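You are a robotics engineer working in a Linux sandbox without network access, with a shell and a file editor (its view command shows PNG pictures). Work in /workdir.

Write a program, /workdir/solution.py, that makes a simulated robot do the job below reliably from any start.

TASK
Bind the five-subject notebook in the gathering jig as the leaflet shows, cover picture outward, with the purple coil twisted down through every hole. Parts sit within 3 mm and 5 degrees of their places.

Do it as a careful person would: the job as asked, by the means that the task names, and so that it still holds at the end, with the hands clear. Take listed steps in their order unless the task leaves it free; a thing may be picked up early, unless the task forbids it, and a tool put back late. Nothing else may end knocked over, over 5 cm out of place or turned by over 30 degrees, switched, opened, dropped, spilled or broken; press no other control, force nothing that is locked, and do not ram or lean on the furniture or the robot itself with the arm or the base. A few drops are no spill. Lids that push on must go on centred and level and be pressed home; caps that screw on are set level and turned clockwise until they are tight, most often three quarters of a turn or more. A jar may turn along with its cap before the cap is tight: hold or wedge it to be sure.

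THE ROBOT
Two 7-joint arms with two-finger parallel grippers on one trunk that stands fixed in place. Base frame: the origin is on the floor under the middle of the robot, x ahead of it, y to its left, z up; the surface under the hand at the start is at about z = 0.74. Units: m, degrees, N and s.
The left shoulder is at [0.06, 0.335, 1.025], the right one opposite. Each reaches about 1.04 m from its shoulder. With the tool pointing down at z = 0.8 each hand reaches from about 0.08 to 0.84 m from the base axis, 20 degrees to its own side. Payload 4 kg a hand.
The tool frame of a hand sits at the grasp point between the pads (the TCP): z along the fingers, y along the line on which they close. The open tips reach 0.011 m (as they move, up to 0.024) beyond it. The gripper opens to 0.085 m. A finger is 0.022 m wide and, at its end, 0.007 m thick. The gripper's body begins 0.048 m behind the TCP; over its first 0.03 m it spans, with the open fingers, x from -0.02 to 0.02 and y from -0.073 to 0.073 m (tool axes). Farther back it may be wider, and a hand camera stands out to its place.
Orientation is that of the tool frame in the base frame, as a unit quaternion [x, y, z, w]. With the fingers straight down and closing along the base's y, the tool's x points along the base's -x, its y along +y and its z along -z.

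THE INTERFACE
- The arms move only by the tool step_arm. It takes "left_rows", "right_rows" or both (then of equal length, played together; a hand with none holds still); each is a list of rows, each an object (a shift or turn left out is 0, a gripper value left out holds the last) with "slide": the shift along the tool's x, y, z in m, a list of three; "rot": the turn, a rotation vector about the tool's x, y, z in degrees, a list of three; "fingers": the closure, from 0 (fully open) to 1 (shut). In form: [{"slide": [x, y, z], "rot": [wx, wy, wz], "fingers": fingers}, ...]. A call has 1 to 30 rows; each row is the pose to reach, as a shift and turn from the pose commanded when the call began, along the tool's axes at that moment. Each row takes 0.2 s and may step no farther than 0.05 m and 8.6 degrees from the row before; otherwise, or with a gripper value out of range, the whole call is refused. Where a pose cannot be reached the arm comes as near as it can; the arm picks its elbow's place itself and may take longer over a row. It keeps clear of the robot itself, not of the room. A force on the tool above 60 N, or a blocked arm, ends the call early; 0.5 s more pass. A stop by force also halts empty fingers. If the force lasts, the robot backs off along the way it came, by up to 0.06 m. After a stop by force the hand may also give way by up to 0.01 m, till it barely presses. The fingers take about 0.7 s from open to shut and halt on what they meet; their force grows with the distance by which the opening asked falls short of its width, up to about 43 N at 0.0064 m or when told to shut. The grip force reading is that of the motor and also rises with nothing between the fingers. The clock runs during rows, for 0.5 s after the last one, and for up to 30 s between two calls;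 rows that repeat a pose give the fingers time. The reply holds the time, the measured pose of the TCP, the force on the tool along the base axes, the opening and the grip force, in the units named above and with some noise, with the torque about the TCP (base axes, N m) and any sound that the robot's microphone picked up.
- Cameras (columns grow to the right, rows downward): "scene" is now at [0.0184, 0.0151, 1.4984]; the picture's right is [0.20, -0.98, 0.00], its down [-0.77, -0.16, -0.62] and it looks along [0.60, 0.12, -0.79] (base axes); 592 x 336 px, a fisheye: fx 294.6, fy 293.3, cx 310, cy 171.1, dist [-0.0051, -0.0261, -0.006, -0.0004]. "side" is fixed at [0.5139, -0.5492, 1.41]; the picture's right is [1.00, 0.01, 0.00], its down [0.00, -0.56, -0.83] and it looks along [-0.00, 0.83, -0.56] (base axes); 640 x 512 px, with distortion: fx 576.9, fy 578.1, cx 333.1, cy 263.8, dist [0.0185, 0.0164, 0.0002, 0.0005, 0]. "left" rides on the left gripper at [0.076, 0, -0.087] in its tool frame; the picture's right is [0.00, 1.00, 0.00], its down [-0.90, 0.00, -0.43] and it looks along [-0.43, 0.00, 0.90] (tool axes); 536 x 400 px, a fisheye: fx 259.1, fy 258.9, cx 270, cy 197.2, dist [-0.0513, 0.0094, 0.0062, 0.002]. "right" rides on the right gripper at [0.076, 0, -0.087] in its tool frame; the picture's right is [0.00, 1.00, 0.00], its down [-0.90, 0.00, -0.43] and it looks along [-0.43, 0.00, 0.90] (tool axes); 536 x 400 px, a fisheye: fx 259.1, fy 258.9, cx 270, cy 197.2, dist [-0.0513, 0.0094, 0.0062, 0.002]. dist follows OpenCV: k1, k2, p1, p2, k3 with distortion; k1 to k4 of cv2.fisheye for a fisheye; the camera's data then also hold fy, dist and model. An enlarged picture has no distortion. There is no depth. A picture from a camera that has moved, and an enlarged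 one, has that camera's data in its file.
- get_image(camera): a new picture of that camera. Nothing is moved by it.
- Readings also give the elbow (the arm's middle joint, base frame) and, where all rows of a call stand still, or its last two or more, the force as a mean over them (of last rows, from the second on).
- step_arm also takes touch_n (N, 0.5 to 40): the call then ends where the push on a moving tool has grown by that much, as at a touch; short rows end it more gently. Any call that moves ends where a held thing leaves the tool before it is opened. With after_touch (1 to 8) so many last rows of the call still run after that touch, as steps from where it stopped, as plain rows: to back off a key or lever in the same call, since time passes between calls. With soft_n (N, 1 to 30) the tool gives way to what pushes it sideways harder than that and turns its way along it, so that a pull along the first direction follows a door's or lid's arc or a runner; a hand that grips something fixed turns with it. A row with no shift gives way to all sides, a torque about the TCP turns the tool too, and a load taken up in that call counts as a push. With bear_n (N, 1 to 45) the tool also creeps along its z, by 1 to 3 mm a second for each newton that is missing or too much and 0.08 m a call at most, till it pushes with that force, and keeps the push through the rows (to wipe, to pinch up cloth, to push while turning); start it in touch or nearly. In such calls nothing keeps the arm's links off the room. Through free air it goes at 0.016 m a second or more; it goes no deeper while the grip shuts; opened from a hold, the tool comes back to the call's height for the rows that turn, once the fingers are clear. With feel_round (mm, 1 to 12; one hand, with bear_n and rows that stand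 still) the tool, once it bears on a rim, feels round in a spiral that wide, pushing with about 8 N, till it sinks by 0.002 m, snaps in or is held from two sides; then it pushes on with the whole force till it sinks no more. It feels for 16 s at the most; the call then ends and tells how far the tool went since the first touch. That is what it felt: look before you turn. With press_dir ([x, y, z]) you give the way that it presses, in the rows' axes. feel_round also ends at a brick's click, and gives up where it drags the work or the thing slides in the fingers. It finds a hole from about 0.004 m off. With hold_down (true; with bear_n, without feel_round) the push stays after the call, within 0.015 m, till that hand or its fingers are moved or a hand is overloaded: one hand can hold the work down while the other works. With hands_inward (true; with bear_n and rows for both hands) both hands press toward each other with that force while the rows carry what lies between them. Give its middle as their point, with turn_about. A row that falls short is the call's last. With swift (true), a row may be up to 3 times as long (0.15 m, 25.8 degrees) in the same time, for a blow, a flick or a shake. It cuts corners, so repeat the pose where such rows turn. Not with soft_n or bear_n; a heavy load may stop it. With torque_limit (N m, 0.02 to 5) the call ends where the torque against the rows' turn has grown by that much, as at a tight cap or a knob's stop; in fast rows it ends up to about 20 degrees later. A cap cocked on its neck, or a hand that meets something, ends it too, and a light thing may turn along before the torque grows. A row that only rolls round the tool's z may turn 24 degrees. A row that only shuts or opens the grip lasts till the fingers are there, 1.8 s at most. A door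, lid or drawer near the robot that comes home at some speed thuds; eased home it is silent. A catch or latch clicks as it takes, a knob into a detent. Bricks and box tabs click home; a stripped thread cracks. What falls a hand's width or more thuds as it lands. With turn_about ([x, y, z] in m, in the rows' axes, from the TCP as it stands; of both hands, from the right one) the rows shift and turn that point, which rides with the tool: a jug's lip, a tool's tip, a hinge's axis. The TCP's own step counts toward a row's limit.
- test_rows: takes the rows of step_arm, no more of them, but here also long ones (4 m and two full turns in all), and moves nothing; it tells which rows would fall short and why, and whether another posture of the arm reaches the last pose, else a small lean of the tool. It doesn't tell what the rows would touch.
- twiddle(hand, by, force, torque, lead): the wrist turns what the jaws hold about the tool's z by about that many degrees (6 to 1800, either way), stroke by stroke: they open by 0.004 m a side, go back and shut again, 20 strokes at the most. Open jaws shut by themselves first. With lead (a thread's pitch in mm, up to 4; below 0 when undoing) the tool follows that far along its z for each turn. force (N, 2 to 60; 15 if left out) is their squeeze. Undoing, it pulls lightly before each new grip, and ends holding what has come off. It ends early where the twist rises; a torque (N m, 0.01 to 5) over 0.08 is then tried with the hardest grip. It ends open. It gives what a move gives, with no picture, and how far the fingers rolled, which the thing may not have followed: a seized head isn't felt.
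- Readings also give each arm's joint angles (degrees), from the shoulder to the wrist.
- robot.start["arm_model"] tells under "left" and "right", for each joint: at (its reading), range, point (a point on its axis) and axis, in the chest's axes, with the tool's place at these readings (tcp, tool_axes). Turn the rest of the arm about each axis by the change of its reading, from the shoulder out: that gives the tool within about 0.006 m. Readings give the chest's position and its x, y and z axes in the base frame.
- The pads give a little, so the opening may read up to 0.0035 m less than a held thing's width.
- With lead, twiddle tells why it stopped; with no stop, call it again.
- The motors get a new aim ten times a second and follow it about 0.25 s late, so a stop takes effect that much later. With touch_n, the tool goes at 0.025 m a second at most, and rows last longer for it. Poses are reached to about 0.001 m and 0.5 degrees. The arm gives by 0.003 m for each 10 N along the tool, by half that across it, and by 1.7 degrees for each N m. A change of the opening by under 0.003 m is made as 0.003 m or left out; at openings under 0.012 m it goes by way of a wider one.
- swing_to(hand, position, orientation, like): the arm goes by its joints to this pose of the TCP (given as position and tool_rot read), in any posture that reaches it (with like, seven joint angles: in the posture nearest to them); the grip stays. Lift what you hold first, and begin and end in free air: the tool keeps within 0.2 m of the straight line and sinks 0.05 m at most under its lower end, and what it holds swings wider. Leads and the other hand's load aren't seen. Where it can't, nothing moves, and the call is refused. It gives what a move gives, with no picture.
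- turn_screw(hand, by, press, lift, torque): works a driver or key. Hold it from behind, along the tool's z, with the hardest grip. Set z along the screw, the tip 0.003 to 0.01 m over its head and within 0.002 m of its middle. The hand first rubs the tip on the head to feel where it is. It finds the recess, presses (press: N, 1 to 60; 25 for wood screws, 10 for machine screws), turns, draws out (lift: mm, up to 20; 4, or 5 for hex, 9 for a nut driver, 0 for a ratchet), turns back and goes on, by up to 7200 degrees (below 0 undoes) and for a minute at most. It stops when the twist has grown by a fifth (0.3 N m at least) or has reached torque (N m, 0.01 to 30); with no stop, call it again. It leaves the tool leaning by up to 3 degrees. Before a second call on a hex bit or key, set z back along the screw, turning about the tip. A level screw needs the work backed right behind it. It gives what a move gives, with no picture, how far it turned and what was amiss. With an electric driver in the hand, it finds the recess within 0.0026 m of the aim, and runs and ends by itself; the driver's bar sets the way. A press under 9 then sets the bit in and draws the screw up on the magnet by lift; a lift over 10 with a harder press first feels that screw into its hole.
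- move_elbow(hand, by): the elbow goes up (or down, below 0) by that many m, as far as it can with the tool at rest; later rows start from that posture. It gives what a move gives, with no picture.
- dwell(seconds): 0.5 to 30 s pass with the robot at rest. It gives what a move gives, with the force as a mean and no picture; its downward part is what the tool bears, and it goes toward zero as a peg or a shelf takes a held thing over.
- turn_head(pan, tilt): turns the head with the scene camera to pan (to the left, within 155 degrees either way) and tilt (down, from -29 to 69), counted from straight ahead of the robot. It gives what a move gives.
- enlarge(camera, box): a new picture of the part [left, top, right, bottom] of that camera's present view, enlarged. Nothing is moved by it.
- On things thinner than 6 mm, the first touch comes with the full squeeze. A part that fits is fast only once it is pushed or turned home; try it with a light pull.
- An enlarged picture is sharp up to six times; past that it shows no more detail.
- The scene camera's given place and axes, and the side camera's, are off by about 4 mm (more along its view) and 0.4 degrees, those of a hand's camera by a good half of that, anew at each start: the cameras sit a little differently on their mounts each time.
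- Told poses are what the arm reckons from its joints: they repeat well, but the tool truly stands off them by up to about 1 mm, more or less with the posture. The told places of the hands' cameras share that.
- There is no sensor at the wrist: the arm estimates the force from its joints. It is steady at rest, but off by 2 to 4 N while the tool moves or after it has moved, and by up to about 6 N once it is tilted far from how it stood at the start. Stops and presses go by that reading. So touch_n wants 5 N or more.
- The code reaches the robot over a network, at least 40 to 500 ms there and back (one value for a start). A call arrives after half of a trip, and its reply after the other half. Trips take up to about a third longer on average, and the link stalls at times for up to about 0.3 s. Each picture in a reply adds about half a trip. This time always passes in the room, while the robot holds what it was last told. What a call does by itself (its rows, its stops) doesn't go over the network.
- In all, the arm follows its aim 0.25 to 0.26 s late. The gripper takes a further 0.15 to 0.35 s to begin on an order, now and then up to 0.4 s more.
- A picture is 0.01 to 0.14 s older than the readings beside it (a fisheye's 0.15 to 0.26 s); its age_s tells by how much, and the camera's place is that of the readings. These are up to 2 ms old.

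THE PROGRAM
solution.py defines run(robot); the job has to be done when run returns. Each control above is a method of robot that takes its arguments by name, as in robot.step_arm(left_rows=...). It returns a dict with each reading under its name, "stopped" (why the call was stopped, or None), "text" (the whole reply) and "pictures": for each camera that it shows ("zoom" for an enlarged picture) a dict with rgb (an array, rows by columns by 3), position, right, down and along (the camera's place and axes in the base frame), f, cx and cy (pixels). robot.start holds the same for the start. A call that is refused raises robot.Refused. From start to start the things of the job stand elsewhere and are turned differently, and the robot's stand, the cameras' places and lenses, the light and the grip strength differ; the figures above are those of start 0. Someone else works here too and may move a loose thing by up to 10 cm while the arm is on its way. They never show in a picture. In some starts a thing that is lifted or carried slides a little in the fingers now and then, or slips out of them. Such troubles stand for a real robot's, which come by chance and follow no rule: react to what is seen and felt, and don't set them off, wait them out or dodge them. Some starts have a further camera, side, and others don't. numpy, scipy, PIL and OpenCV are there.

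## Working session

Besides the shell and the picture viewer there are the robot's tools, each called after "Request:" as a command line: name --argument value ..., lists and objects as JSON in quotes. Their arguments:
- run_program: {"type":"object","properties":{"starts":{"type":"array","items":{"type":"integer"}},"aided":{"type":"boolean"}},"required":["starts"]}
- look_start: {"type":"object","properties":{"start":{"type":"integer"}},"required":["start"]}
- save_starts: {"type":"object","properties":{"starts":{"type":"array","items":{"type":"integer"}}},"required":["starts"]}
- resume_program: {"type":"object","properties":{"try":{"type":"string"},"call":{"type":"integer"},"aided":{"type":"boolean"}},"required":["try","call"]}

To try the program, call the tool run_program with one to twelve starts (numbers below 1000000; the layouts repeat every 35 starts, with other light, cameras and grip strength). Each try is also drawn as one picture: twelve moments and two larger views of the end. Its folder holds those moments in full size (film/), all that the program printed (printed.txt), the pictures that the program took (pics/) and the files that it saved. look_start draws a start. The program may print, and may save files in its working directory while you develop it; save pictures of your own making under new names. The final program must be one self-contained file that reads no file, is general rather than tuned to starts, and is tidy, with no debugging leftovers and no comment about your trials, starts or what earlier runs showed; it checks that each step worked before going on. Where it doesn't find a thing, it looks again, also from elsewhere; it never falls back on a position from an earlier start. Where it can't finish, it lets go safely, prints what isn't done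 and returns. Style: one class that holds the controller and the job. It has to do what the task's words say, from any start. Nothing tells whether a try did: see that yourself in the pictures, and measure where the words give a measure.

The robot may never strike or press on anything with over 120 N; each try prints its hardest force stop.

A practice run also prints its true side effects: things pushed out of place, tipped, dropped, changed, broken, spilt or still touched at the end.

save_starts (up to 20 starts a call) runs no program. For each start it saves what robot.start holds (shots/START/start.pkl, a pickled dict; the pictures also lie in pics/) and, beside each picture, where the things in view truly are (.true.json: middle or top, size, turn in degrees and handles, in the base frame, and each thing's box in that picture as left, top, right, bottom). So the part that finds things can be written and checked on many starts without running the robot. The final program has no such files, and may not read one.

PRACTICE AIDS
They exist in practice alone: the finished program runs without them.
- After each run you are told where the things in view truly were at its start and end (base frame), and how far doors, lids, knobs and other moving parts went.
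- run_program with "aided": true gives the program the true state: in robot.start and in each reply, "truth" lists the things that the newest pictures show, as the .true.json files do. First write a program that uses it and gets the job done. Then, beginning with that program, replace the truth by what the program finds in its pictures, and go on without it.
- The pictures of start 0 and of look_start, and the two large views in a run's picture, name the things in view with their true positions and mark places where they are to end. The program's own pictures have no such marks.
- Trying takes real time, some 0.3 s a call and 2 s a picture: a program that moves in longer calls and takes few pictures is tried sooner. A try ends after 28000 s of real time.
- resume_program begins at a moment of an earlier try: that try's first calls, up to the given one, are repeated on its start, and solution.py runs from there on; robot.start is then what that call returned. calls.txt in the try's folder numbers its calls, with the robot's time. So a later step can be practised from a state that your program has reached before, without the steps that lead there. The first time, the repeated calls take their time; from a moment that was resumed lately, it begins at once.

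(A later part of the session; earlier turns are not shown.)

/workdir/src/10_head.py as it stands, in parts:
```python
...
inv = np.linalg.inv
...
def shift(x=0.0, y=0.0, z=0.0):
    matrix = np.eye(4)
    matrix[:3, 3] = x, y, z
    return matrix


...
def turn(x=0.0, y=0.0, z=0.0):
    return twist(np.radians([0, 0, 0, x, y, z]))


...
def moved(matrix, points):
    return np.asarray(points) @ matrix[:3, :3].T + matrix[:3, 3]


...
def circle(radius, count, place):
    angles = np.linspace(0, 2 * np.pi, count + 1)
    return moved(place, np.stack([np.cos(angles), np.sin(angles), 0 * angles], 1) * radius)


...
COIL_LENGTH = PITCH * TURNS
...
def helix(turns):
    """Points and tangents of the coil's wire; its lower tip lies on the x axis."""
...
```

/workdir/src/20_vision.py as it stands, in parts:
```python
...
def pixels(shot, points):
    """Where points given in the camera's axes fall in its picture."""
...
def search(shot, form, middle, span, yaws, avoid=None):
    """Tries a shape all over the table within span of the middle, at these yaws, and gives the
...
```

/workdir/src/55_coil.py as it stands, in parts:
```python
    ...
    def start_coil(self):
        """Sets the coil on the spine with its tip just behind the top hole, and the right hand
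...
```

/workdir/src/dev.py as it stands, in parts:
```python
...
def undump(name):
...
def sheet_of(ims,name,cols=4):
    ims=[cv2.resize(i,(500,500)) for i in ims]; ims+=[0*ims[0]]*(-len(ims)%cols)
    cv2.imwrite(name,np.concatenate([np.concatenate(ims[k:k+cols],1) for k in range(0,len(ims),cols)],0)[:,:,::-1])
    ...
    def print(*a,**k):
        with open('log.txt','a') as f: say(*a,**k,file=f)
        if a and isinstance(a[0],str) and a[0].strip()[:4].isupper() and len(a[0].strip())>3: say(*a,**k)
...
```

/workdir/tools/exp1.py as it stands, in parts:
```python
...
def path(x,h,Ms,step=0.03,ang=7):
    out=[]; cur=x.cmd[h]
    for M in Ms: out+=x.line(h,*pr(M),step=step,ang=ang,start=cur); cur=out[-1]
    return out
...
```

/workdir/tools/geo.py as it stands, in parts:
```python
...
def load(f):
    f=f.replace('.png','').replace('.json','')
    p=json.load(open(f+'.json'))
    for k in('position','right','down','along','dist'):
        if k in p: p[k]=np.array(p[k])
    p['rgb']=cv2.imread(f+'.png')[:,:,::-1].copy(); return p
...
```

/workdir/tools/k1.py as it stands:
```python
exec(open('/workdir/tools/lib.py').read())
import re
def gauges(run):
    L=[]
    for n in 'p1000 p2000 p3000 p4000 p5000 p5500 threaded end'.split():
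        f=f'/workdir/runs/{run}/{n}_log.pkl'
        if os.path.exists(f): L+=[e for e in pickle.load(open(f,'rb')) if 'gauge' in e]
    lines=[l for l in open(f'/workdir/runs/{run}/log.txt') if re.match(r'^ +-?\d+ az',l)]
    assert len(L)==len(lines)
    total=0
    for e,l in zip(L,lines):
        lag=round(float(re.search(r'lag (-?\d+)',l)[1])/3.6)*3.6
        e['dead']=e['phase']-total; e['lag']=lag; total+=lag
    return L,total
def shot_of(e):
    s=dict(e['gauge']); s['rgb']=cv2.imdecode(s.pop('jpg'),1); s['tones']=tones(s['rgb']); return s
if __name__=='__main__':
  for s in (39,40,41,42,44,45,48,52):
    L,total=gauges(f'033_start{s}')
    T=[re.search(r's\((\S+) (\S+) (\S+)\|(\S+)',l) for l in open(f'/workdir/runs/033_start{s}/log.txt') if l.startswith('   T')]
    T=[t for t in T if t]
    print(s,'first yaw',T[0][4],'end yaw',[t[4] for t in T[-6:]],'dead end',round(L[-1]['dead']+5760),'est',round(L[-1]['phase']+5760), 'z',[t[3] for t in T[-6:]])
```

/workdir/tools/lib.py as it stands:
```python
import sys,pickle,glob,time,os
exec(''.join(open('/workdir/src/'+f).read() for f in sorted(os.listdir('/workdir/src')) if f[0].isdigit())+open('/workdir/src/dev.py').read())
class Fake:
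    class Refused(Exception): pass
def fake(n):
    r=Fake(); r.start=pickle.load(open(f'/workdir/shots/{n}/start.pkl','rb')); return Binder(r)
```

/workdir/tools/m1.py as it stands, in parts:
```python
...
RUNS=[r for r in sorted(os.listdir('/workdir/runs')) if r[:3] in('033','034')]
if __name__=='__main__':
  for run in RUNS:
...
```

View /workdir/v/a.png

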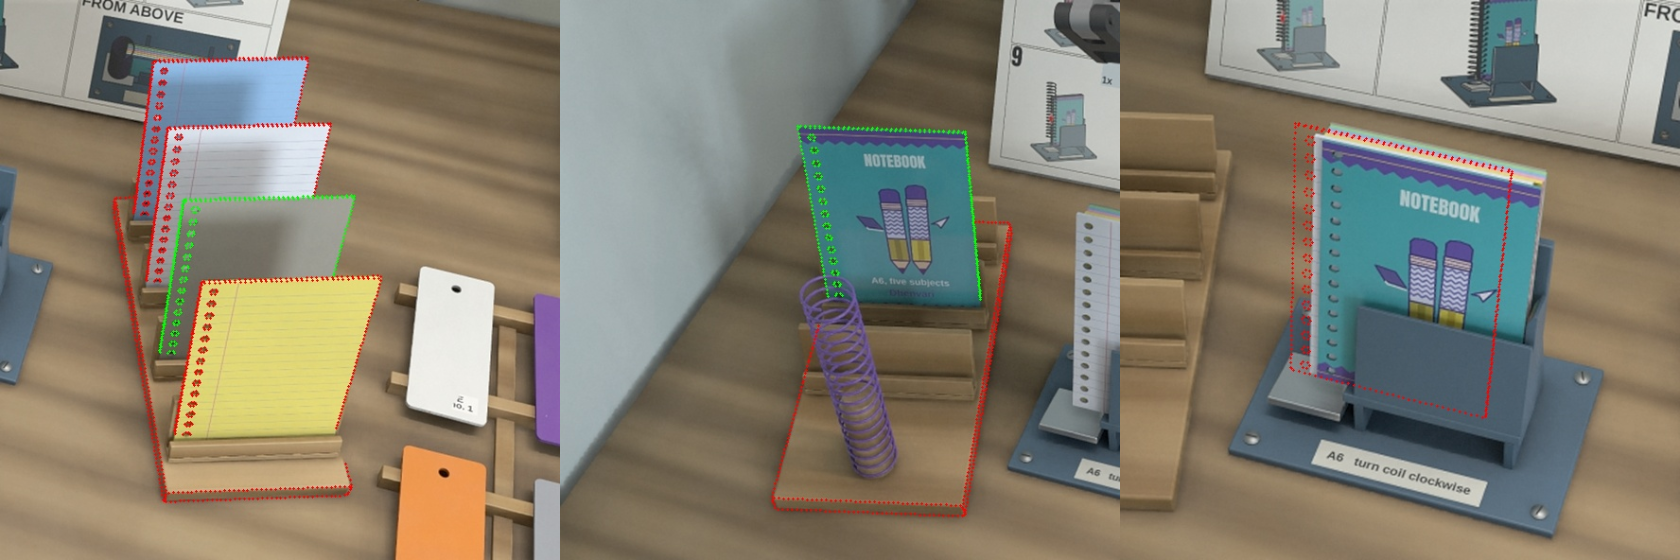

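```bash
cd /workdir; cat > /tmp/a.py <<'E'
exec(open('/workdir/tools/lib.py').read())
for run in sorted(os.listdir('runs')):
    if run[:3]!='034' or not os.path.exists(f'runs/{run}/start_coil.pkl'): continue
    for n in ('start_coil','p0'):
        st=pickle.load(open(f'runs/{run}/{n}.pkl','rb')); l=st['last']
        print(run,n,st['jig'][:2,3].round(3),l['left_joint angles'],l['left_elbow'],'wall gap %.3f'%(st['jig'][1,3]+.355-l['left_elbow'][1]),round(st['azimuth']))
st=pickle.load(open(f'runs/034_start53/end.pkl','rb')); print(st['last'])
E
python3 /tmp/a.py; grep -h "take coil" runs/03*/log.txt; grep "^regrip" runs/034_start35/log.txt | head -8;  sed -n '206,226p' runs/034_start53/calls.txt
```

```text
034_start35 start_coil [0.608 0.142] [30.4, 43.7, 12.2, 45.5, 17.9, 92.3, -72.0] [0.314, 0.187, 1.328] wall gap 0.310 -126
034_start35 p0 [0.608 0.142] [8.7, 26.3, -8.5, 74.6, 7.8, 58.6, -12.2] [0.244, 0.3071, 1.4019] wall gap 0.190 -186
034_start36 start_coil [0.658 0.192] [4.3, 33.2, -2.7, 62.0, -1.7, 65.7, 3.5] [0.29, 0.318, 1.377] wall gap 0.229 -190
034_start36 p0 [0.658 0.192] [-11.1, 52.5, -22.8, 31.1, -9.5, 96.2, 63.7] [0.385, 0.4, 1.283] wall gap 0.147 -250
034_start37 start_coil [0.658 0.142] [25.3, 52.1, 9.3, 27.8, 17.5, 98.6, -64.6] [0.363, 0.1928, 1.2831] wall gap 0.304 -130
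034_start37 p0 [0.658 0.142] [4.8, 34.5, -12.7, 61.1, 7.8, 65.0, -6.4] [0.2971, 0.3161, 1.3721] wall gap 0.181 -190
034_start38 start_coil [0.607 0.192] [24.7, 38.2, 9.5, 55.1, 18.6, 84.4, -66.9] [0.299, 0.226, 1.3552] wall gap 0.321 -130
034_start38 p0 [0.607 0.192] [-0.8, 26.0, -12.3, 75.1, 4.5, 59.4, -1.2] [0.2432, 0.338, 1.4039] wall gap 0.209 -190
034_start46 start_coil [0.659 0.192] [21.2, 47.9, 9.0, 36.5, 17.9, 92.8, -62.0] [0.3531, 0.2221, 1.306] wall gap 0.325 -130
034_start46 p0 [0.659 0.192] [-1.0, 34.3, -13.7, 61.4, 6.6, 65.5, -1.2] [0.296, 0.34, 1.3729] wall gap 0.207 -190
034_start47 start_coil [0.658 0.142] [25.7, 51.6, 10.5, 28.7, 16.5, 98.1, -64.6] [0.36, 0.1919, 1.2851] wall gap 0.305 -130
034_start47 p0 [0.658 0.142] [5.1, 34.0, -11.7, 61.8, 6.7, 64.1, -5.9] [0.2941, 0.315, 1.3741] wall gap 0.182 -190
034_start49 start_coil [0.558 0.193] [26.7, 31.3, 7.8, 67.4, 21.0, 80.7, -71.5] [0.258, 0.236, 1.3838] wall gap 0.312 -130
034_start49 p0 [0.558 0.193] [-1.0, 19.3, -11.5, 85.5, 2.2, 55.4, -0.6] [0.1981, 0.338, 1.4219] wall gap 0.210 -190
034_start51 start_coil [0.559 0.243] [24.7, 28.2, 10.8, 73.0, 20.8, 75.9, -67.8] [0.2443, 0.2512, 1.395] wall gap 0.346 -130
034_start51 p0 [0.559 0.243] [-3.6, 15.8, -5.9, 92.0, -3.7, 49.4, 9.5] [0.173, 0.3428, 1.4301] wall gap 0.255 -190
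034_start53 start_coil [0.658 0.143] [23.8, 65.9, -68.5, 1.5, 97.3, 116.7, -70.5] [0.4129, 0.1841, 1.2019] wall gap 0.314 -119
034_start53 p0 [0.658 0.143] [-14.2, 55.3, -86.3, 62.1, 75.1, 89.8, -48.1] [0.3891, 0.425, 1.2691] wall gap 0.073 -179
034_start54 start_coil [0.608 0.141] [9.9, 27.2, -4.6, 72.3, 3.2, 60.9, -8.8] [0.25, 0.302, 1.3989] wall gap 0.194 -186
034_start54 p0 [0.608 0.141] [-12.1, 41.9, -26.8, 53.6, -9.1, 81.7, 57.3] [0.332, 0.3941, 1.34] wall gap 0.102 -246
{'stopped': None, 'text': "time_s: 481.9\nleft_position: [0.701, 0.1784, 1.0669]\nleft_tool_rot: [0.968, -0.175, 0.175, 0.052]\nleft_contact_force: [0.5, 0.1, 0.7]\nleft_mean force: [0.8, 0.01, 0.77]\nleft_ft_torque: [-0.25, -0.01, 0.16]\nleft_gripper_width: 0.0296\nleft_gripper_force: 10.1\nleft_joint angles: [-16.5, 58.0, -91.8, 57.0, 69.7, 88.1, -24.0]\nleft_elbow: [0.3959, 0.442, 1.2532]\nright_position: [0.6737, 0.1903, 0.9435]\nright_tool_rot: [-0.32, 0.719, 0.336, 0.517]\nright_contact_force: [3.0, -3.9, 0.4]\nright_mean force: [2.82, -3.84, 0.42]\nright_ft_torque: [0.21, 0.36, 0.64]\nright_gripper_width: 0.0304\nright_gripper_force: 9.0\nright_joint angles: [-3.3, 80.9, -73.7, 88.8, -8.9, -25.1, -106.8]\nright_elbow: [0.473, -0.364, 1.0978]\nright joints allow a turn about the tool's z of: [170.0, -360.0]\nchest position: [0.0001, 0.0001, 1.0249]\nchest axes: [[1.0, 0.0, 0.0], [0.0, 1.0, 0.0], [0.0, 0.0, 1.0]]\nhead pan, tilt: [16.9, 50.0]\nhardest press of base, trunk or arm so far: 66 N\nstops so far: 1", 'time_s': 481.9, 'left_position': [0.701, 0.1784, 1.0669], 'left_tool_rot': [0.968, -0.175, 0.175, 0.052], 'left_contact_force': [0.5, 0.1, 0.7], 'left_mean force': [0.8, 0.01, 0.77], 'left_ft_torque': [-0.25, -0.01, 0.16], 'left_gripper_width': 0.0296, 'left_gripper_force': 10.1, 'left_joint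 angles': [-16.5, 58.0, -91.8, 57.0, 69.7, 88.1, -24.0], 'left_elbow': [0.3959, 0.442, 1.2532], 'right_position': [0.6737, 0.1903, 0.9435], 'right_tool_rot': [-0.32, 0.719, 0.336, 0.517], 'right_contact_force': [3.0, -3.9, 0.4], 'right_mean force': [2.82, -3.84, 0.42], 'right_ft_torque': [0.21, 0.36, 0.64], 'right_gripper_width': 0.0304, 'right_gripper_force': 9.0, 'right_joint angles': [-3.3, 80.9, -73.7, 88.8, -8.9, -25.1, -106.8], 'right_elbow': [0.473, -0.364, 1.0978], "right joints allow a turn about the tool's z of": [170.0, -360.0], 'chest position': [0.0001, 0.0001, 1.0249], 'chest axes': [[1.0, 0.0, 0.0], [0.0, 1.0, 0.0], [0.0, 0.0, 1.0]], 'head pan, tilt': [16.9, 50.0], 'hardest press of base, trunk or arm so far': '66 N', 'stops so far': 1}
take coil 30 -130 [ 31.  10.  18. 122.  40.  34. -86.]
take coil 30 -130 [ 31.  10.  18. 122.  40.  34. -87.]
take coil 30 -190 [-34.   4. -14. 130. -26.  16.  38.]
take coil 30 -130 [  43.    9.   14.  124.   38.   54. -118.]
take coil 30 -130 [ 38.   7.  17. 127.  44.  36. -93.]
take coil 30 -130 [  8.   4.  14. 129.  41.  28. -75.]
take coil 30 -190 [-17.   8.   1. 126. -44.  26.  72.]
take coil 30 -190 [-52.   4. -20. 130. -45.  27.  79.]
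take coil 30 -130 [ 21.   8.  18. 125.  41.  30. -81.]
take coil 30 -130 [ 33.   8.  18. 125.  43.  35. -90.]
take coil 30 -190 [ 20.   7.  14. 126.  30.  19. -46.]
take coil 30 -130 [ 33.  10.  18. 123.  42.  36. -91.]
take coil 30 -130 [ 31.   7.  17. 125.  43.  38. -95.]
take coil 30 -130 [  8.  10.  13. 122.  23.  18. -40.]
take coil 30 -130 [ 28.  10.  18. 123.  39.  32. -81.]
take coil 30 -130 [  35.   18.   14.  111.   32.   60. -119.]
take coil 30 -130 [ 28.  10.  17. 122.  41.  41. -98.]
take coil 30 -130 [  34.   19.   17.  110.   34.   52. -106.]
take coil 30 -190 [ -8.   5.  -3. 129.  -4.  13.   7.]
regrip 0.3094 15.0 [-14.7, 41.9, -31.8, 55.5, -6.1, 79.8, 56.2]
regrip 0.3061 15.0 [-1.6, 49.7, -25.8, 33.6, 4.8, 101.3, 53.4]
regrip 0.3029 15.0 [-2.0, 48.5, -24.5, 36.4, 3.5, 99.2, 54.3]
regrip 0.2997 15.0 [-2.1, 48.5, -24.9, 37.3, 3.9, 98.6, 53.9]
regrip 0.2964 15.0 [-2.1, 48.8, -25.3, 37.4, 4.3, 98.5, 53.9]
regrip 0.2932 15.0 [-2.9, 48.4, -25.9, 38.9, 3.9, 97.1, 54.0]
regrip 0.29 15.0 [-2.8, 48.2, -24.5, 39.8, 2.7, 96.5, 54.3]
regrip 0.2867 15.0 [-3.4, 48.2, -25.5, 40.8, 3.1, 95.5, 54.2]
206 452.2 s enlarge
207 458.6 s step_arm
208 458.7 s enlarge
209 460.4 s step_arm
210 460.6 s get_image
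211 461.7 s step_arm
212 461.8 s get_image
213 463.8 s step_arm
214 463.9 s get_image
215 465.4 s step_arm
216 465.6 s get_image
217 468.9 s step_arm
218 469.1 s get_image
219 469.3 s get_image
220 472.1 s step_arm
221 472.2 s get_image
222 472.8 s get_image
223 476.4 s step_arm
224 476.6 s get_image
225 480.1 s step_arm
226 480.2 s get_image
```

```bash
cd /workdir; for s in 35 36 37 38 46 47 54; do echo == $s; awk '/^anchor/{n++} n>=4' runs/034_start$s/log.txt | grep -v "\[n0" | cut -c1-215; done; cat tools/k4.py
```

```text
== 35
anchor [ 0.43  0.06  0.7   0.19  0.04 -0.08] 0.83
 -5760 az -267 coil [ 1.1  1.1  0.4  0.4 -0.2] 0.93 cover [-0.3  2.2 -0.5] 0.92 lag 0 F [-1.4, -0.9, -0.5] w 0.0296 t 1347.7
 -5760 az -267 coil [ 1.   0.3 -0.   0.   0.1] 0.92 cover [-0.4  2.2 -0.4] 0.93 lag 0 F [-1.2, 0.3, 0.5] w 0.0296 t 1349.7
 -5760 az -267 coil [-1.3  0.1  0.5  0.7  0.1] 0.88 cover [-1.6  1.9 -0.5] 0.89 lag 0 F [0.3, 2.3, 1.1] w 0.0296 t 1351.4
 -5760 az -267 coil [ 0.3  0.2 -0.1  0.5  0.1] 0.91 cover [-1.5  1.9 -0.5] 0.89 lag 0 F [-1.0, 1.7, 0.8] w 0.0296 t 1353.0
 -5760 az -267 coil [ 0.4  0.7 -0.7 -0.2  0. ] 0.94 cover [-1.5  1.9 -0.7] 0.91 lag 0 F [0.4, -0.5, 0.3] w 0.0553 t 1357.0
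INSPECT 0.0 1.1 0.2 2.4 0.83
   T b(-1.1 1.1 -0.5|0 80) p(-3.0 0.1 -0.8|0 80) p(-5.2 1.1 -0.2|0 80) p(-8.1 0.1 -0.7|0 80) p(-10.3 0.1 -0.1|0 80) p(-13.2 0.1 -0.6|1 80) f(-15.4 1.1 0.0|1 80) s(-8.1 58.1 -0.7|-3 79)
regrip 0.1579 0.0 [5.8, 54.3, -20.6, 36.3, 12.7, 101.7, 69.2]
 -5760 az -240 coil [-0.9  0.6 -0.9 -0.   0. ] 0.90 cover [-1.2  2.  -0.6] 0.91 lag 0 F [-0.8, 0.0, 0.1] w 0.0296 t 1362.2
 -5760 az -240 coil [-1.   0.5  0.2  0.1 -0.1] 0.88 cover [-0.7  2.  -0.4] 0.92 lag 0 F [-0.6, 0.2, -0.4] w 0.0296 t 1363.9
 -5760 az -240 coil [ 1.4  0.5 -0.   0.   0. ] 0.92 cover [ 0.4  2.  -0.4] 0.93 lag 0 F [-1.9, 0.4, 0.9] w 0.0296 t 1365.6
 -5760 az -240 coil [-0.5  0.3  0.2  0.6 -0.2] 0.93 cover [-1.3  1.8 -0.5] 0.93 lag 0 F [1.2, 2.5, 0.7] w 0.0296 t 1367.3
 -5760 az -240 coil [-0.2  0.2  0.3  0.8  0. ] 0.88 cover [-0.5  1.6 -0.4] 0.93 lag 0 F [-0.5, 2.9, 1.0] w 0.0296 t 1369.0
 -5760 az -240 coil [ 1.3  1.  -0.6 -0.2 -0.4] 0.95 cover [-0.5  1.5 -0.5] 0.93 lag 0 F [0.7, -1.1, -1.4] w 0.0549 t 1372.9
INSPECT -3.6 1.7 0.4 1.4 0.89
   T b(-1.1 1.1 -0.5|0 80) p(-3.0 0.1 -0.8|0 80) p(-6.2 1.1 -0.4|0 80) p(-8.1 0.1 -0.7|0 80) p(-10.3 0.1 -0.1|0 80) p(-13.2 0.1 -0.6|0 80) f(-15.2 1.1 -0.9|0 80) s(-7.0 58.1 -1.5|-9 80)
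regrip 0.1578 0.0 [7.2, 52.2, -14.4, 39.1, 8.0, 99.1, 43.4]
 -5763 az -300 coil [ 1.5  0.8 -0.6 -0.1  0. ] 0.91 cover [-0.4  1.5 -0.4] 0.95 lag 0 F [-1.1, -0.5, 1.2] w 0.0296 t 1381.0
 -5760 az -296 coil [ 1.   0.7 -0.1  0.2 -0.5] 0.90 cover [-0.1  1.6 -0.4] 0.97 lag 0 F [0.1, 0.1, 1.4] w 0.0296 t 1382.7
 -5760 az -296 coil [ 1.1  0.4  0.3  0.3 -0.2] 0.94 cover [-0.1  1.6 -0.4] 0.97 lag 0 F [0.0, 1.6, 0.9] w 0.0296 t 1384.4
 -5760 az -296 coil [-0.3  0.3 -0.   0.7 -0.6] 0.93 cover [-1.8  1.5 -0.5] 0.92 lag 0 F [0.4, 2.6, 1.5] w 0.0296 t 1386.1
 -5760 az -296 coil [-0.1  0.4  0.2  0.8 -0.7] 0.91 cover [-1.8  1.6 -0.5] 0.93 lag 0 F [0.1, 1.7, 1.0] w 0.0296 t 1387.8
 -5760 az -296 coil [ 0.9  0.8 -0.7 -0.2 -0.1] 0.96 cover [-0.4  1.6 -0.5] 0.93 lag 0 F [-0.3, -1.0, -0.1] w 0.0553 t 1391.7
INSPECT 0.0 1.4 0.2 1.4 0.89
   T b(-1.1 1.1 -0.5|0 80) p(-3.0 0.1 -0.8|0 80) p(-5.2 1.1 -0.2|0 80) p(-8.1 1.1 -0.7|0 80) p(-10.3 0.1 -0.1|0 80) p(-13.2 0.1 -0.6|0 80) f(-15.2 1.1 -0.9|0 80) s(-7.0 58.1 -1.5|-2 79)
saved finish 1391.7
== 36
anchor [ 0.54 -0.42  0.37  0.21  0.16 -0.21] 0.92
 -5760 az -267 coil [ 0.5  1.5  0.8  0.5 -0.4] 0.83 cover [-0.2  2.4 -0.5] 0.92 lag 0 F [3.3, -0.6, -0.7] w 0.0296 t 1544.6
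 -5760 az -267 coil [ 1.6  0.2 -0.1 -0.1 -0.1] 0.88 cover [-0.3  2.5 -0.4] 0.89 lag 0 F [2.1, -0.3, 0.1] w 0.0296 t 1547.1
 -5760 az -267 coil [-0.9  0.1  0.5  0.5 -0.3] 0.91 cover [-1.8  2.1 -0.4] 0.88 lag 0 F [2.3, 1.9, 0.1] w 0.0296 t 1549.1
 -5760 az -267 coil [-0.4  0.1 -0.5  0.4  0.2] 0.89 cover [-1.8  2.1 -0.4] 0.90 lag 0 F [1.5, 0.5, 0.6] w 0.0296 t 1551.0
 -5760 az -267 coil [-0.3  1.  -0.8 -0.7 -0.4] 0.95 cover [-1.6  2.1 -0.7] 0.91 lag 0 F [2.8, -0.6, -0.2] w 0.0553 t 1555.0
INSPECT 0.0 1.4 0.8 2.6 0.88
   T b(-1.1 1.1 -0.5|0 80) p(-3.0 0.1 -0.8|0 80) p(-5.2 0.1 -0.2|0 80) p(-8.1 0.1 -0.7|0 80) p(-10.3 0.1 -0.1|0 80) p(-13.2 0.1 -0.6|1 80) f(-15.4 2.1 0.0|1 80) s(-8.1 58.1 -0.7|-4 80)
Not done: the last check (the left hand has no room to turn the coil).
SETBACK the left hand has no room to turn the coil 1555.0
saved end 1555.0
== 37
anchor [ 0.36  0.11  0.52  0.13  0.02 -0.1 ] 0.96
 -5760 az -249 coil [-0.   0.4  0.2  0.6  0. ] 0.89 cover [-0.5  1.7 -0.5] 0.98 lag 0 F [0.8, -1.1, 0.2] w 0.0296 t 1396.2
 -5760 az -249 coil [ 1.3  0.1 -0.3  0.1  0. ] 0.93 cover [-0.8  1.5 -0.2] 0.93 lag 0 F [0.2, -1.6, 1.5] w 0.0296 t 1397.8
 -5760 az -249 coil [-1.4 -0.   0.4  0.3  0. ] 0.90 cover [-1.4  1.3 -0.3] 0.95 lag 0 F [-0.4, -0.8, 1.9] w 0.0296 t 1399.3
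 -5760 az -249 coil [-0.9  0.2  0.2  0.3  0.5] 0.89 cover [-1.5  1.3 -0.3] 0.97 lag 0 F [-0.1, -1.3, 2.4] w 0.0296 t 1400.8
 -5760 az -249 coil [-1.1  0.5 -1.1 -0.2  0.1] 0.93 cover [-1.6  1.4 -0.4] 0.94 lag 0 F [0.3, -1.5, 0.0] w 0.0551 t 1404.0
INSPECT 2.2 1.6 0.2 2.1 0.92
   T b(-1.1 1.1 -0.5|0 80) p(-3.0 0.1 -0.8|0 80) p(-5.2 0.1 -0.2|0 80) p(-8.1 0.1 -0.7|0 80) p(-10.3 0.1 -0.1|0 80) p(-13.2 0.1 -0.6|0 80) f(-15.4 1.1 0.0|1 80) s(-9.1 57.1 -0.9|-1 79)
saved finish 1404.0
== 38
anchor [-0.31 -0.08  0.02  0.07  0.17  0.02] 0.91
 -5760 az -264 coil [ 0.7  0.3  0.8  0.5 -0.3] 0.86 cover [-0.   1.1 -0.4] 0.91 lag 0 F [0.4, -0.7, 0.8] w 0.0295 t 1342.8
 -5760 az -264 coil [ 2.1  0.2 -0.   0.3  0.1] 0.85 cover [-0.1  1.4 -0.1] 0.95 lag 0 F [-0.3, 0.7, 0.1] w 0.0295 t 1344.7
 -5760 az -264 coil [-1.7  0.1 -0.2  0.5  0. ] 0.85 cover [-2.   1.6 -0.1] 0.86 lag 0 F [1.0, 1.3, 0.0] w 0.0295 t 1346.3
 -5760 az -264 coil [-0.3  0.1  0.1  0.7  0.2] 0.84 cover [-1.3  1.7 -0.1] 0.90 lag 0 F [0.1, 0.9, 0.3] w 0.0295 t 1348.0
 -5760 az -264 coil [ 0.5  1.  -0.8 -0.6 -0. ] 0.94 cover [ 0.2  1.6 -0.3] 0.95 lag 0 F [0.7, -0.9, 0.0] w 0.0552 t 1351.7
INSPECT 15.1 1.4 0.6 1.0 0.95
   T b(-1.1 1.1 -0.5|0 80) p(-3.0 0.1 -0.8|0 80) p(-5.2 0.1 -0.2|0 80) p(-8.1 0.1 -0.7|0 80) p(-10.3 0.1 -0.1|0 80) p(-12.2 0.1 -0.4|0 80) f(-15.2 1.1 -0.9|0 80) s(-8.1 58.1 -0.7|13 80)
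regrip 0.1583 0.0 [1.0, 52.0, -17.8, 40.3, 10.1, 99.6, 71.4]
 -5744 az -240 coil [-1.2  0.6 -0.7  0.  -0.5] 0.89 cover [ 0.3  1.6 -0.2] 0.94 lag 0 F [0.8, -2.0, 1.2] w 0.0295 t 1356.8
 -5760 az -255 coil [ 1.1  0.4  0.8  0.5 -0.2] 0.87 cover [ 0.3  1.5 -0.2] 0.96 lag 0 F [-1.0, -1.0, 0.6] w 0.0295 t 1358.9
 -5760 az -255 coil [ 0.9  0.1 -0.4  0.1  0.1] 0.84 cover [ 0.2  1.5 -0.2] 0.93 lag 0 F [-0.3, -1.1, 1.1] w 0.0295 t 1360.6
 -5760 az -255 coil [-2.2 -0.1 -0.3  0.2 -0. ] 0.89 cover [-1.1  0.9 -0.3] 0.88 lag 0 F [0.5, 0.7, 0.7] w 0.0291 t 1362.2
 -5760 az -255 coil [ 0.6 -0.   0.5  0.4  0.1] 0.86 cover [-0.7  0.9 -0.3] 0.91 lag 0 F [0.3, 1.8, 1.1] w 0.0291 t 1363.9
 -5760 az -255 coil [ 0.3  0.1 -0.6  0.   0.1] 0.93 cover [-0.9  0.9 -0.4] 0.91 lag 0 F [-1.0, -1.6, -0.3] w 0.0549 t 1367.8
INSPECT 3.6 0.6 0.1 1.3 0.97
   T b(-1.1 1.1 -0.5|0 80) p(-3.0 0.1 -0.8|0 80) p(-5.2 0.1 -0.2|0 80) p(-8.1 0.1 -0.7|0 80) p(-10.3 0.1 -0.1|0 80) p(-13.2 0.1 -0.6|0 80) f(-15.4 1.1 0.0|1 80) s(-8.1 57.1 -0.7|1 79)
regrip 0.158 0.0 [1.9, 51.4, -15.4, 41.1, 8.9, 98.7, 62.6]
 -5756 az -240 coil [-1.2  0.2 -0.6  0.2 -0. ] 0.83 cover [-0.5  0.9 -0.3] 0.91 lag 0 F [1.2, -0.6, 1.1] w 0.0295 t 1372.7
 -5760 az -243 coil [-0.3  1.2 -0.4  0.4 -0.3] 0.87 cover [-0.5  0.9 -0.4] 0.89 lag 0 F [-0.1, -1.3, -0.8] w 0.0295 t 1374.4
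 -5760 az -243 coil [ 1.1 -0.   0.6  0.3  0. ] 0.87 cover [ 0.2  1.  -0.2] 0.95 lag 0 F [-0.5, 0.4, -0.2] w 0.0295 t 1376.0
 -5760 az -243 coil [-0.6 -0.1  0.4  0.5 -0. ] 0.84 cover [-0.8  1.  -0.2] 0.96 lag 0 F [-0.1, 1.3, -0.5] w 0.0295 t 1377.7
 -5760 az -243 coil [-0.7  0.1 -0.6  0.3  0.2] 0.85 cover [-0.8  1.  -0.3] 0.90 lag 0 F [-0.2, 0.6, -0.2] w 0.0295 t 1379.4
 -5760 az -243 coil [-0.7  0.1 -0.7  0.1  0.2] 0.93 cover [-0.8  1.  -0.4] 0.92 lag 0 F [0.4, -1.3, -1.3] w 0.0549 t 1383.5
INSPECT 0.0 1.0 0.2 1.3 0.92
   T b(-1.1 1.1 -0.5|0 80) p(-3.0 0.1 -0.8|0 80) p(-5.2 0.1 -0.2|0 80) p(-8.1 0.1 -0.7|0 80) p(-11.3 0.1 -0.2|0 80) p(-13.2 0.1 -0.6|0 80) f(-15.4 1.1 0.0|0 80) s(-9.1 57.1 -0.9|-3 79)
saved finish 1383.5
== 46
anchor [ 0.21  0.28  1.01  0.15 -0.06 -0.04] 0.84
 -5760 az -282 coil [ 0.6  1.7  0.2  0.3 -0.2] 0.85 cover [-0.1  2.2 -0.7] 0.94 lag 0 F [-0.4, -1.4, -1.6] w 0.0297 t 1304.3
 -5760 az -282 coil [ 2.2  0.4 -0.5  0.1 -0.5] 0.92 cover [-0.   2.2 -0.6] 0.92 lag 0 F [-0.8, 0.8, -1.8] w 0.0297 t 1305.8
 -5760 az -282 coil [-1.   0.5  0.3  0.6  0.1] 0.86 cover [-1.8  2.1 -0.5] 0.92 lag 0 F [0.8, 1.4, -3.6] w 0.0297 t 1307.3
 -5760 az -282 coil [-0.7  0.4  0.3  0.8  0.3] 0.85 cover [-1.7  2.1 -0.5] 0.90 lag 0 F [0.8, 2.6, -2.1] w 0.0297 t 1308.8
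 -5760 az -282 coil [ 0.5  1.4 -1.1 -0.6  0.6] 0.87 cover [-0.3  2.3 -0.7] 0.93 lag 0 F [2.3, -0.1, -2.1] w 0.0552 t 1313.9
INSPECT 0.0 1.9 0.8 1.8 0.95
   T b(-1.1 1.1 -0.5|0 80) p(-3.0 1.1 -0.8|0 80) p(-5.2 1.1 -0.2|0 80) p(-8.1 1.1 -0.7|0 80) p(-10.3 1.1 -0.1|0 80) p(-13.2 1.1 -0.6|0 80) f(-15.4 2.1 0.0|0 80) s(-8.0 58.1 -1.7|-3 79)
saved finish 1313.9
== 47
anchor [ 0.14 -0.23  0.55  0.25  0.13 -0.01] 0.95
 -5760 az -290 coil [-0.6  1.6  1.  -0.  -0.2] 0.89 cover [-1.1  1.7 -0.4] 0.96 lag 0 F [1.5, -3.3, 0.1] w 0.0295 t 1570.1
 -5760 az -290 coil [ 1.2  0.2  0.4  0.  -0.2] 0.90 cover [-1.   1.8 -0.3] 0.99 lag 0 F [0.9, -2.9, 0.9] w 0.0295 t 1572.5
 -5760 az -290 coil [-1.   0.1 -0.3  0.5  0.1] 0.87 cover [-1.6  1.4 -0.4] 0.95 lag 0 F [1.3, -0.6, 0.6] w 0.0295 t 1574.5
 -5760 az -290 coil [-0.4 -0.  -0.5  0.5 -0.1] 0.91 cover [-1.6  1.4 -0.4] 0.95 lag 0 F [1.7, -0.8, 0.6] w 0.0295 t 1576.5
 -5760 az -290 coil [-0.2  0.3 -0.6  0.1  0.1] 0.95 cover [-1.5  1.4 -0.5] 0.94 lag 0 F [-0.2, -1.5, -0.7] w 0.0552 t 1580.3
INSPECT 0.0 0.7 0.1 2.0 0.88
   T b(-1.1 0.1 -0.5|0 80) p(-3.0 0.1 -0.8|0 80) p(-6.2 0.1 -0.4|0 80) p(-8.1 0.1 -0.7|0 80) p(-11.3 0.1 -0.2|0 80) p(-13.2 0.1 -0.6|1 80) f(-15.4 1.1 0.0|1 80) s(-8.1 57.1 -0.7|7 79)
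saved finish 1580.3
== 54
anchor [-0.   -1.51  0.42  0.21  0.24  0.54] 0.80
 -5760 az -248 coil [ 0.4  2.   0.4  0.  -0.4] 0.94 cover [-0.3  2.  -0.3] 0.95 lag 0 F [-0.7, -1.4, 0.2] w 0.0295 t 1348.3
 -5760 az -248 coil [ 1.7  0.2 -0.4 -0.1  0.2] 0.92 cover [-0.2  2.1 -0.2] 0.95 lag 0 F [0.0, -0.8, 0.6] w 0.0295 t 1350.1
 -5760 az -248 coil [-1.9 -0.5  0.3  0.1  0.1] 0.88 cover [-1.8  0.8 -0.2] 0.94 lag 0 F [-1.1, -1.1, 0.3] w 0.0295 t 1351.6
 -5760 az -248 coil [-0.3 -0.2 -0.4  0.   0.2] 0.88 cover [-1.2  0.8 -0.4] 0.92 lag 0 F [-1.2, -1.9, 0.5] w 0.0295 t 1353.2
 -5760 az -248 coil [ 0.3 -0.4 -0.5 -0.1 -0.3] 0.94 cover [-1.1  0.8 -0.3] 0.95 lag 0 F [-0.7, -1.5, 1.6] w 0.0553 t 1356.6
INSPECT 0.0 0.7 0.3 1.4 0.9
   T b(-1.1 2.1 -0.5|0 80) p(-3.0 1.1 -0.8|0 80) p(-5.2 1.1 -0.2|0 80) p(-8.1 1.1 -0.7|0 80) p(-10.3 1.1 -0.1|0 80) p(-13.2 1.1 -0.6|0 80) f(-15.4 2.1 0.0|0 80) s(-8.1 58.1 -0.7|-4 80)
saved finish 1356.6
__name__='x'; exec(open('/workdir/tools/k1.py').read())
exec(open('/workdir/tools/k2.py').read().split('# refit cover')[1].split('\n',1)[1].split('for s in sys')[0])
last={39:0,40:7,41:-3,42:-10,44:-8,45:9,48:4,52:17}; ims=[]
for s in last:
    L=[e for e in undump(f'/workdir/runs/033_start{s}/end_log.pkl') if 'tip' in e]; e=L[4]; shot=e['tip']; seen=e['seen']
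    screens=[body(sheet_shape(STACK), seen @ inv(SPINE))]
    shot['screens']=[]
    coil=body(COIL,seen@e['lean']@track(e['phase']),(1,1,1,.5,.5,.05)); 
    top=dict(coil,**dict(zip(('points','tangents'),helix(np.arange(13,17.4,.02))))); 
    keep=np.abs((np.arange(13,17.4,.02)%1)-.3)<.28; top['points']=top['points'][keep]; top['tangents']=top['tangents'][keep]
    fit([shot],[top],(2,1.2,.8),screens)
    turns=np.arange(17.2,17.8,.002); c,side=wire_tones(shot,top['pose'],turns,screens,0); st=np.nan_to_num(c-side)
    k=np.argmax(np.cumsum(st-np.median(st[:40])/2))
    print(s,'truth',last[s],'believed',round(e['phase']+5760),'measured',round(e['phase']+5760+360*(turns[k]-17.5),1),round(top['support'],2),st[::30].round(2))
    ims.append(overlay([shot],[top],scale=1)[:,:,::-1])
sheet_of(ims,'/workdir/v/a.png')
```

```bash
cd /workdir; cat > tools/m3.py <<'E'
exec(open('/workdir/tools/lib.py').read())
import re
def tips():
    out=[]
    for s in (35,36,37,38,46,47,54):
        d=f'/workdir/runs/034_start{s}/'
        L=[e for e in undump(d+('end' if s==36 else 'finish')+'_log.pkl') if 'tip' in e]
        lines=open(d+'log.txt').read().split('INSPECT')[1:]
        for e,l in zip(L,lines): e['truth']=int(re.search(r's\(\S+ \S+ \S+\|(\S+)',l)[1]); e['s']=s; out.append(e)
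    return out
if __name__=='__main__':
  ims=[]
  for e in tips():
    shot=e['tip']; top=e['pose']@shift(z=COIL_LENGTH)@turn(y=180)
    believed=np.degrees(np.arctan2(*(inv(e['seen'])@e['pose'])[[1,0],0]))
    p=pixels(shot,moved(inv(shot['eye'])@top,helix(np.arange(-20,21,10)/360)[0]))
    im=np.ascontiguousarray(shot['rgb']).copy(); c=p[2].astype(int); im=cv2.resize(np.pad(im,((80,80),(80,80),(0,0)))[c[1]:c[1]+160,c[0]:c[0]+160],None,fx=3,fy=3,interpolation=cv2.INTER_CUBIC)
    for q in (p-c+80.5)*3: cv2.circle(im,(int(q[0]),int(q[1])),2,(255,0,0),-1)
    cv2.putText(im,'%d true %d bel %.1f'%(e['s'],e['truth'],believed),(5,25),0,.8,(255,255,0),2); ims.append(im)
  sheet_of(ims,'/workdir/v/a.png')
E
python3 tools/m3.py
```

```text
(no output)
```

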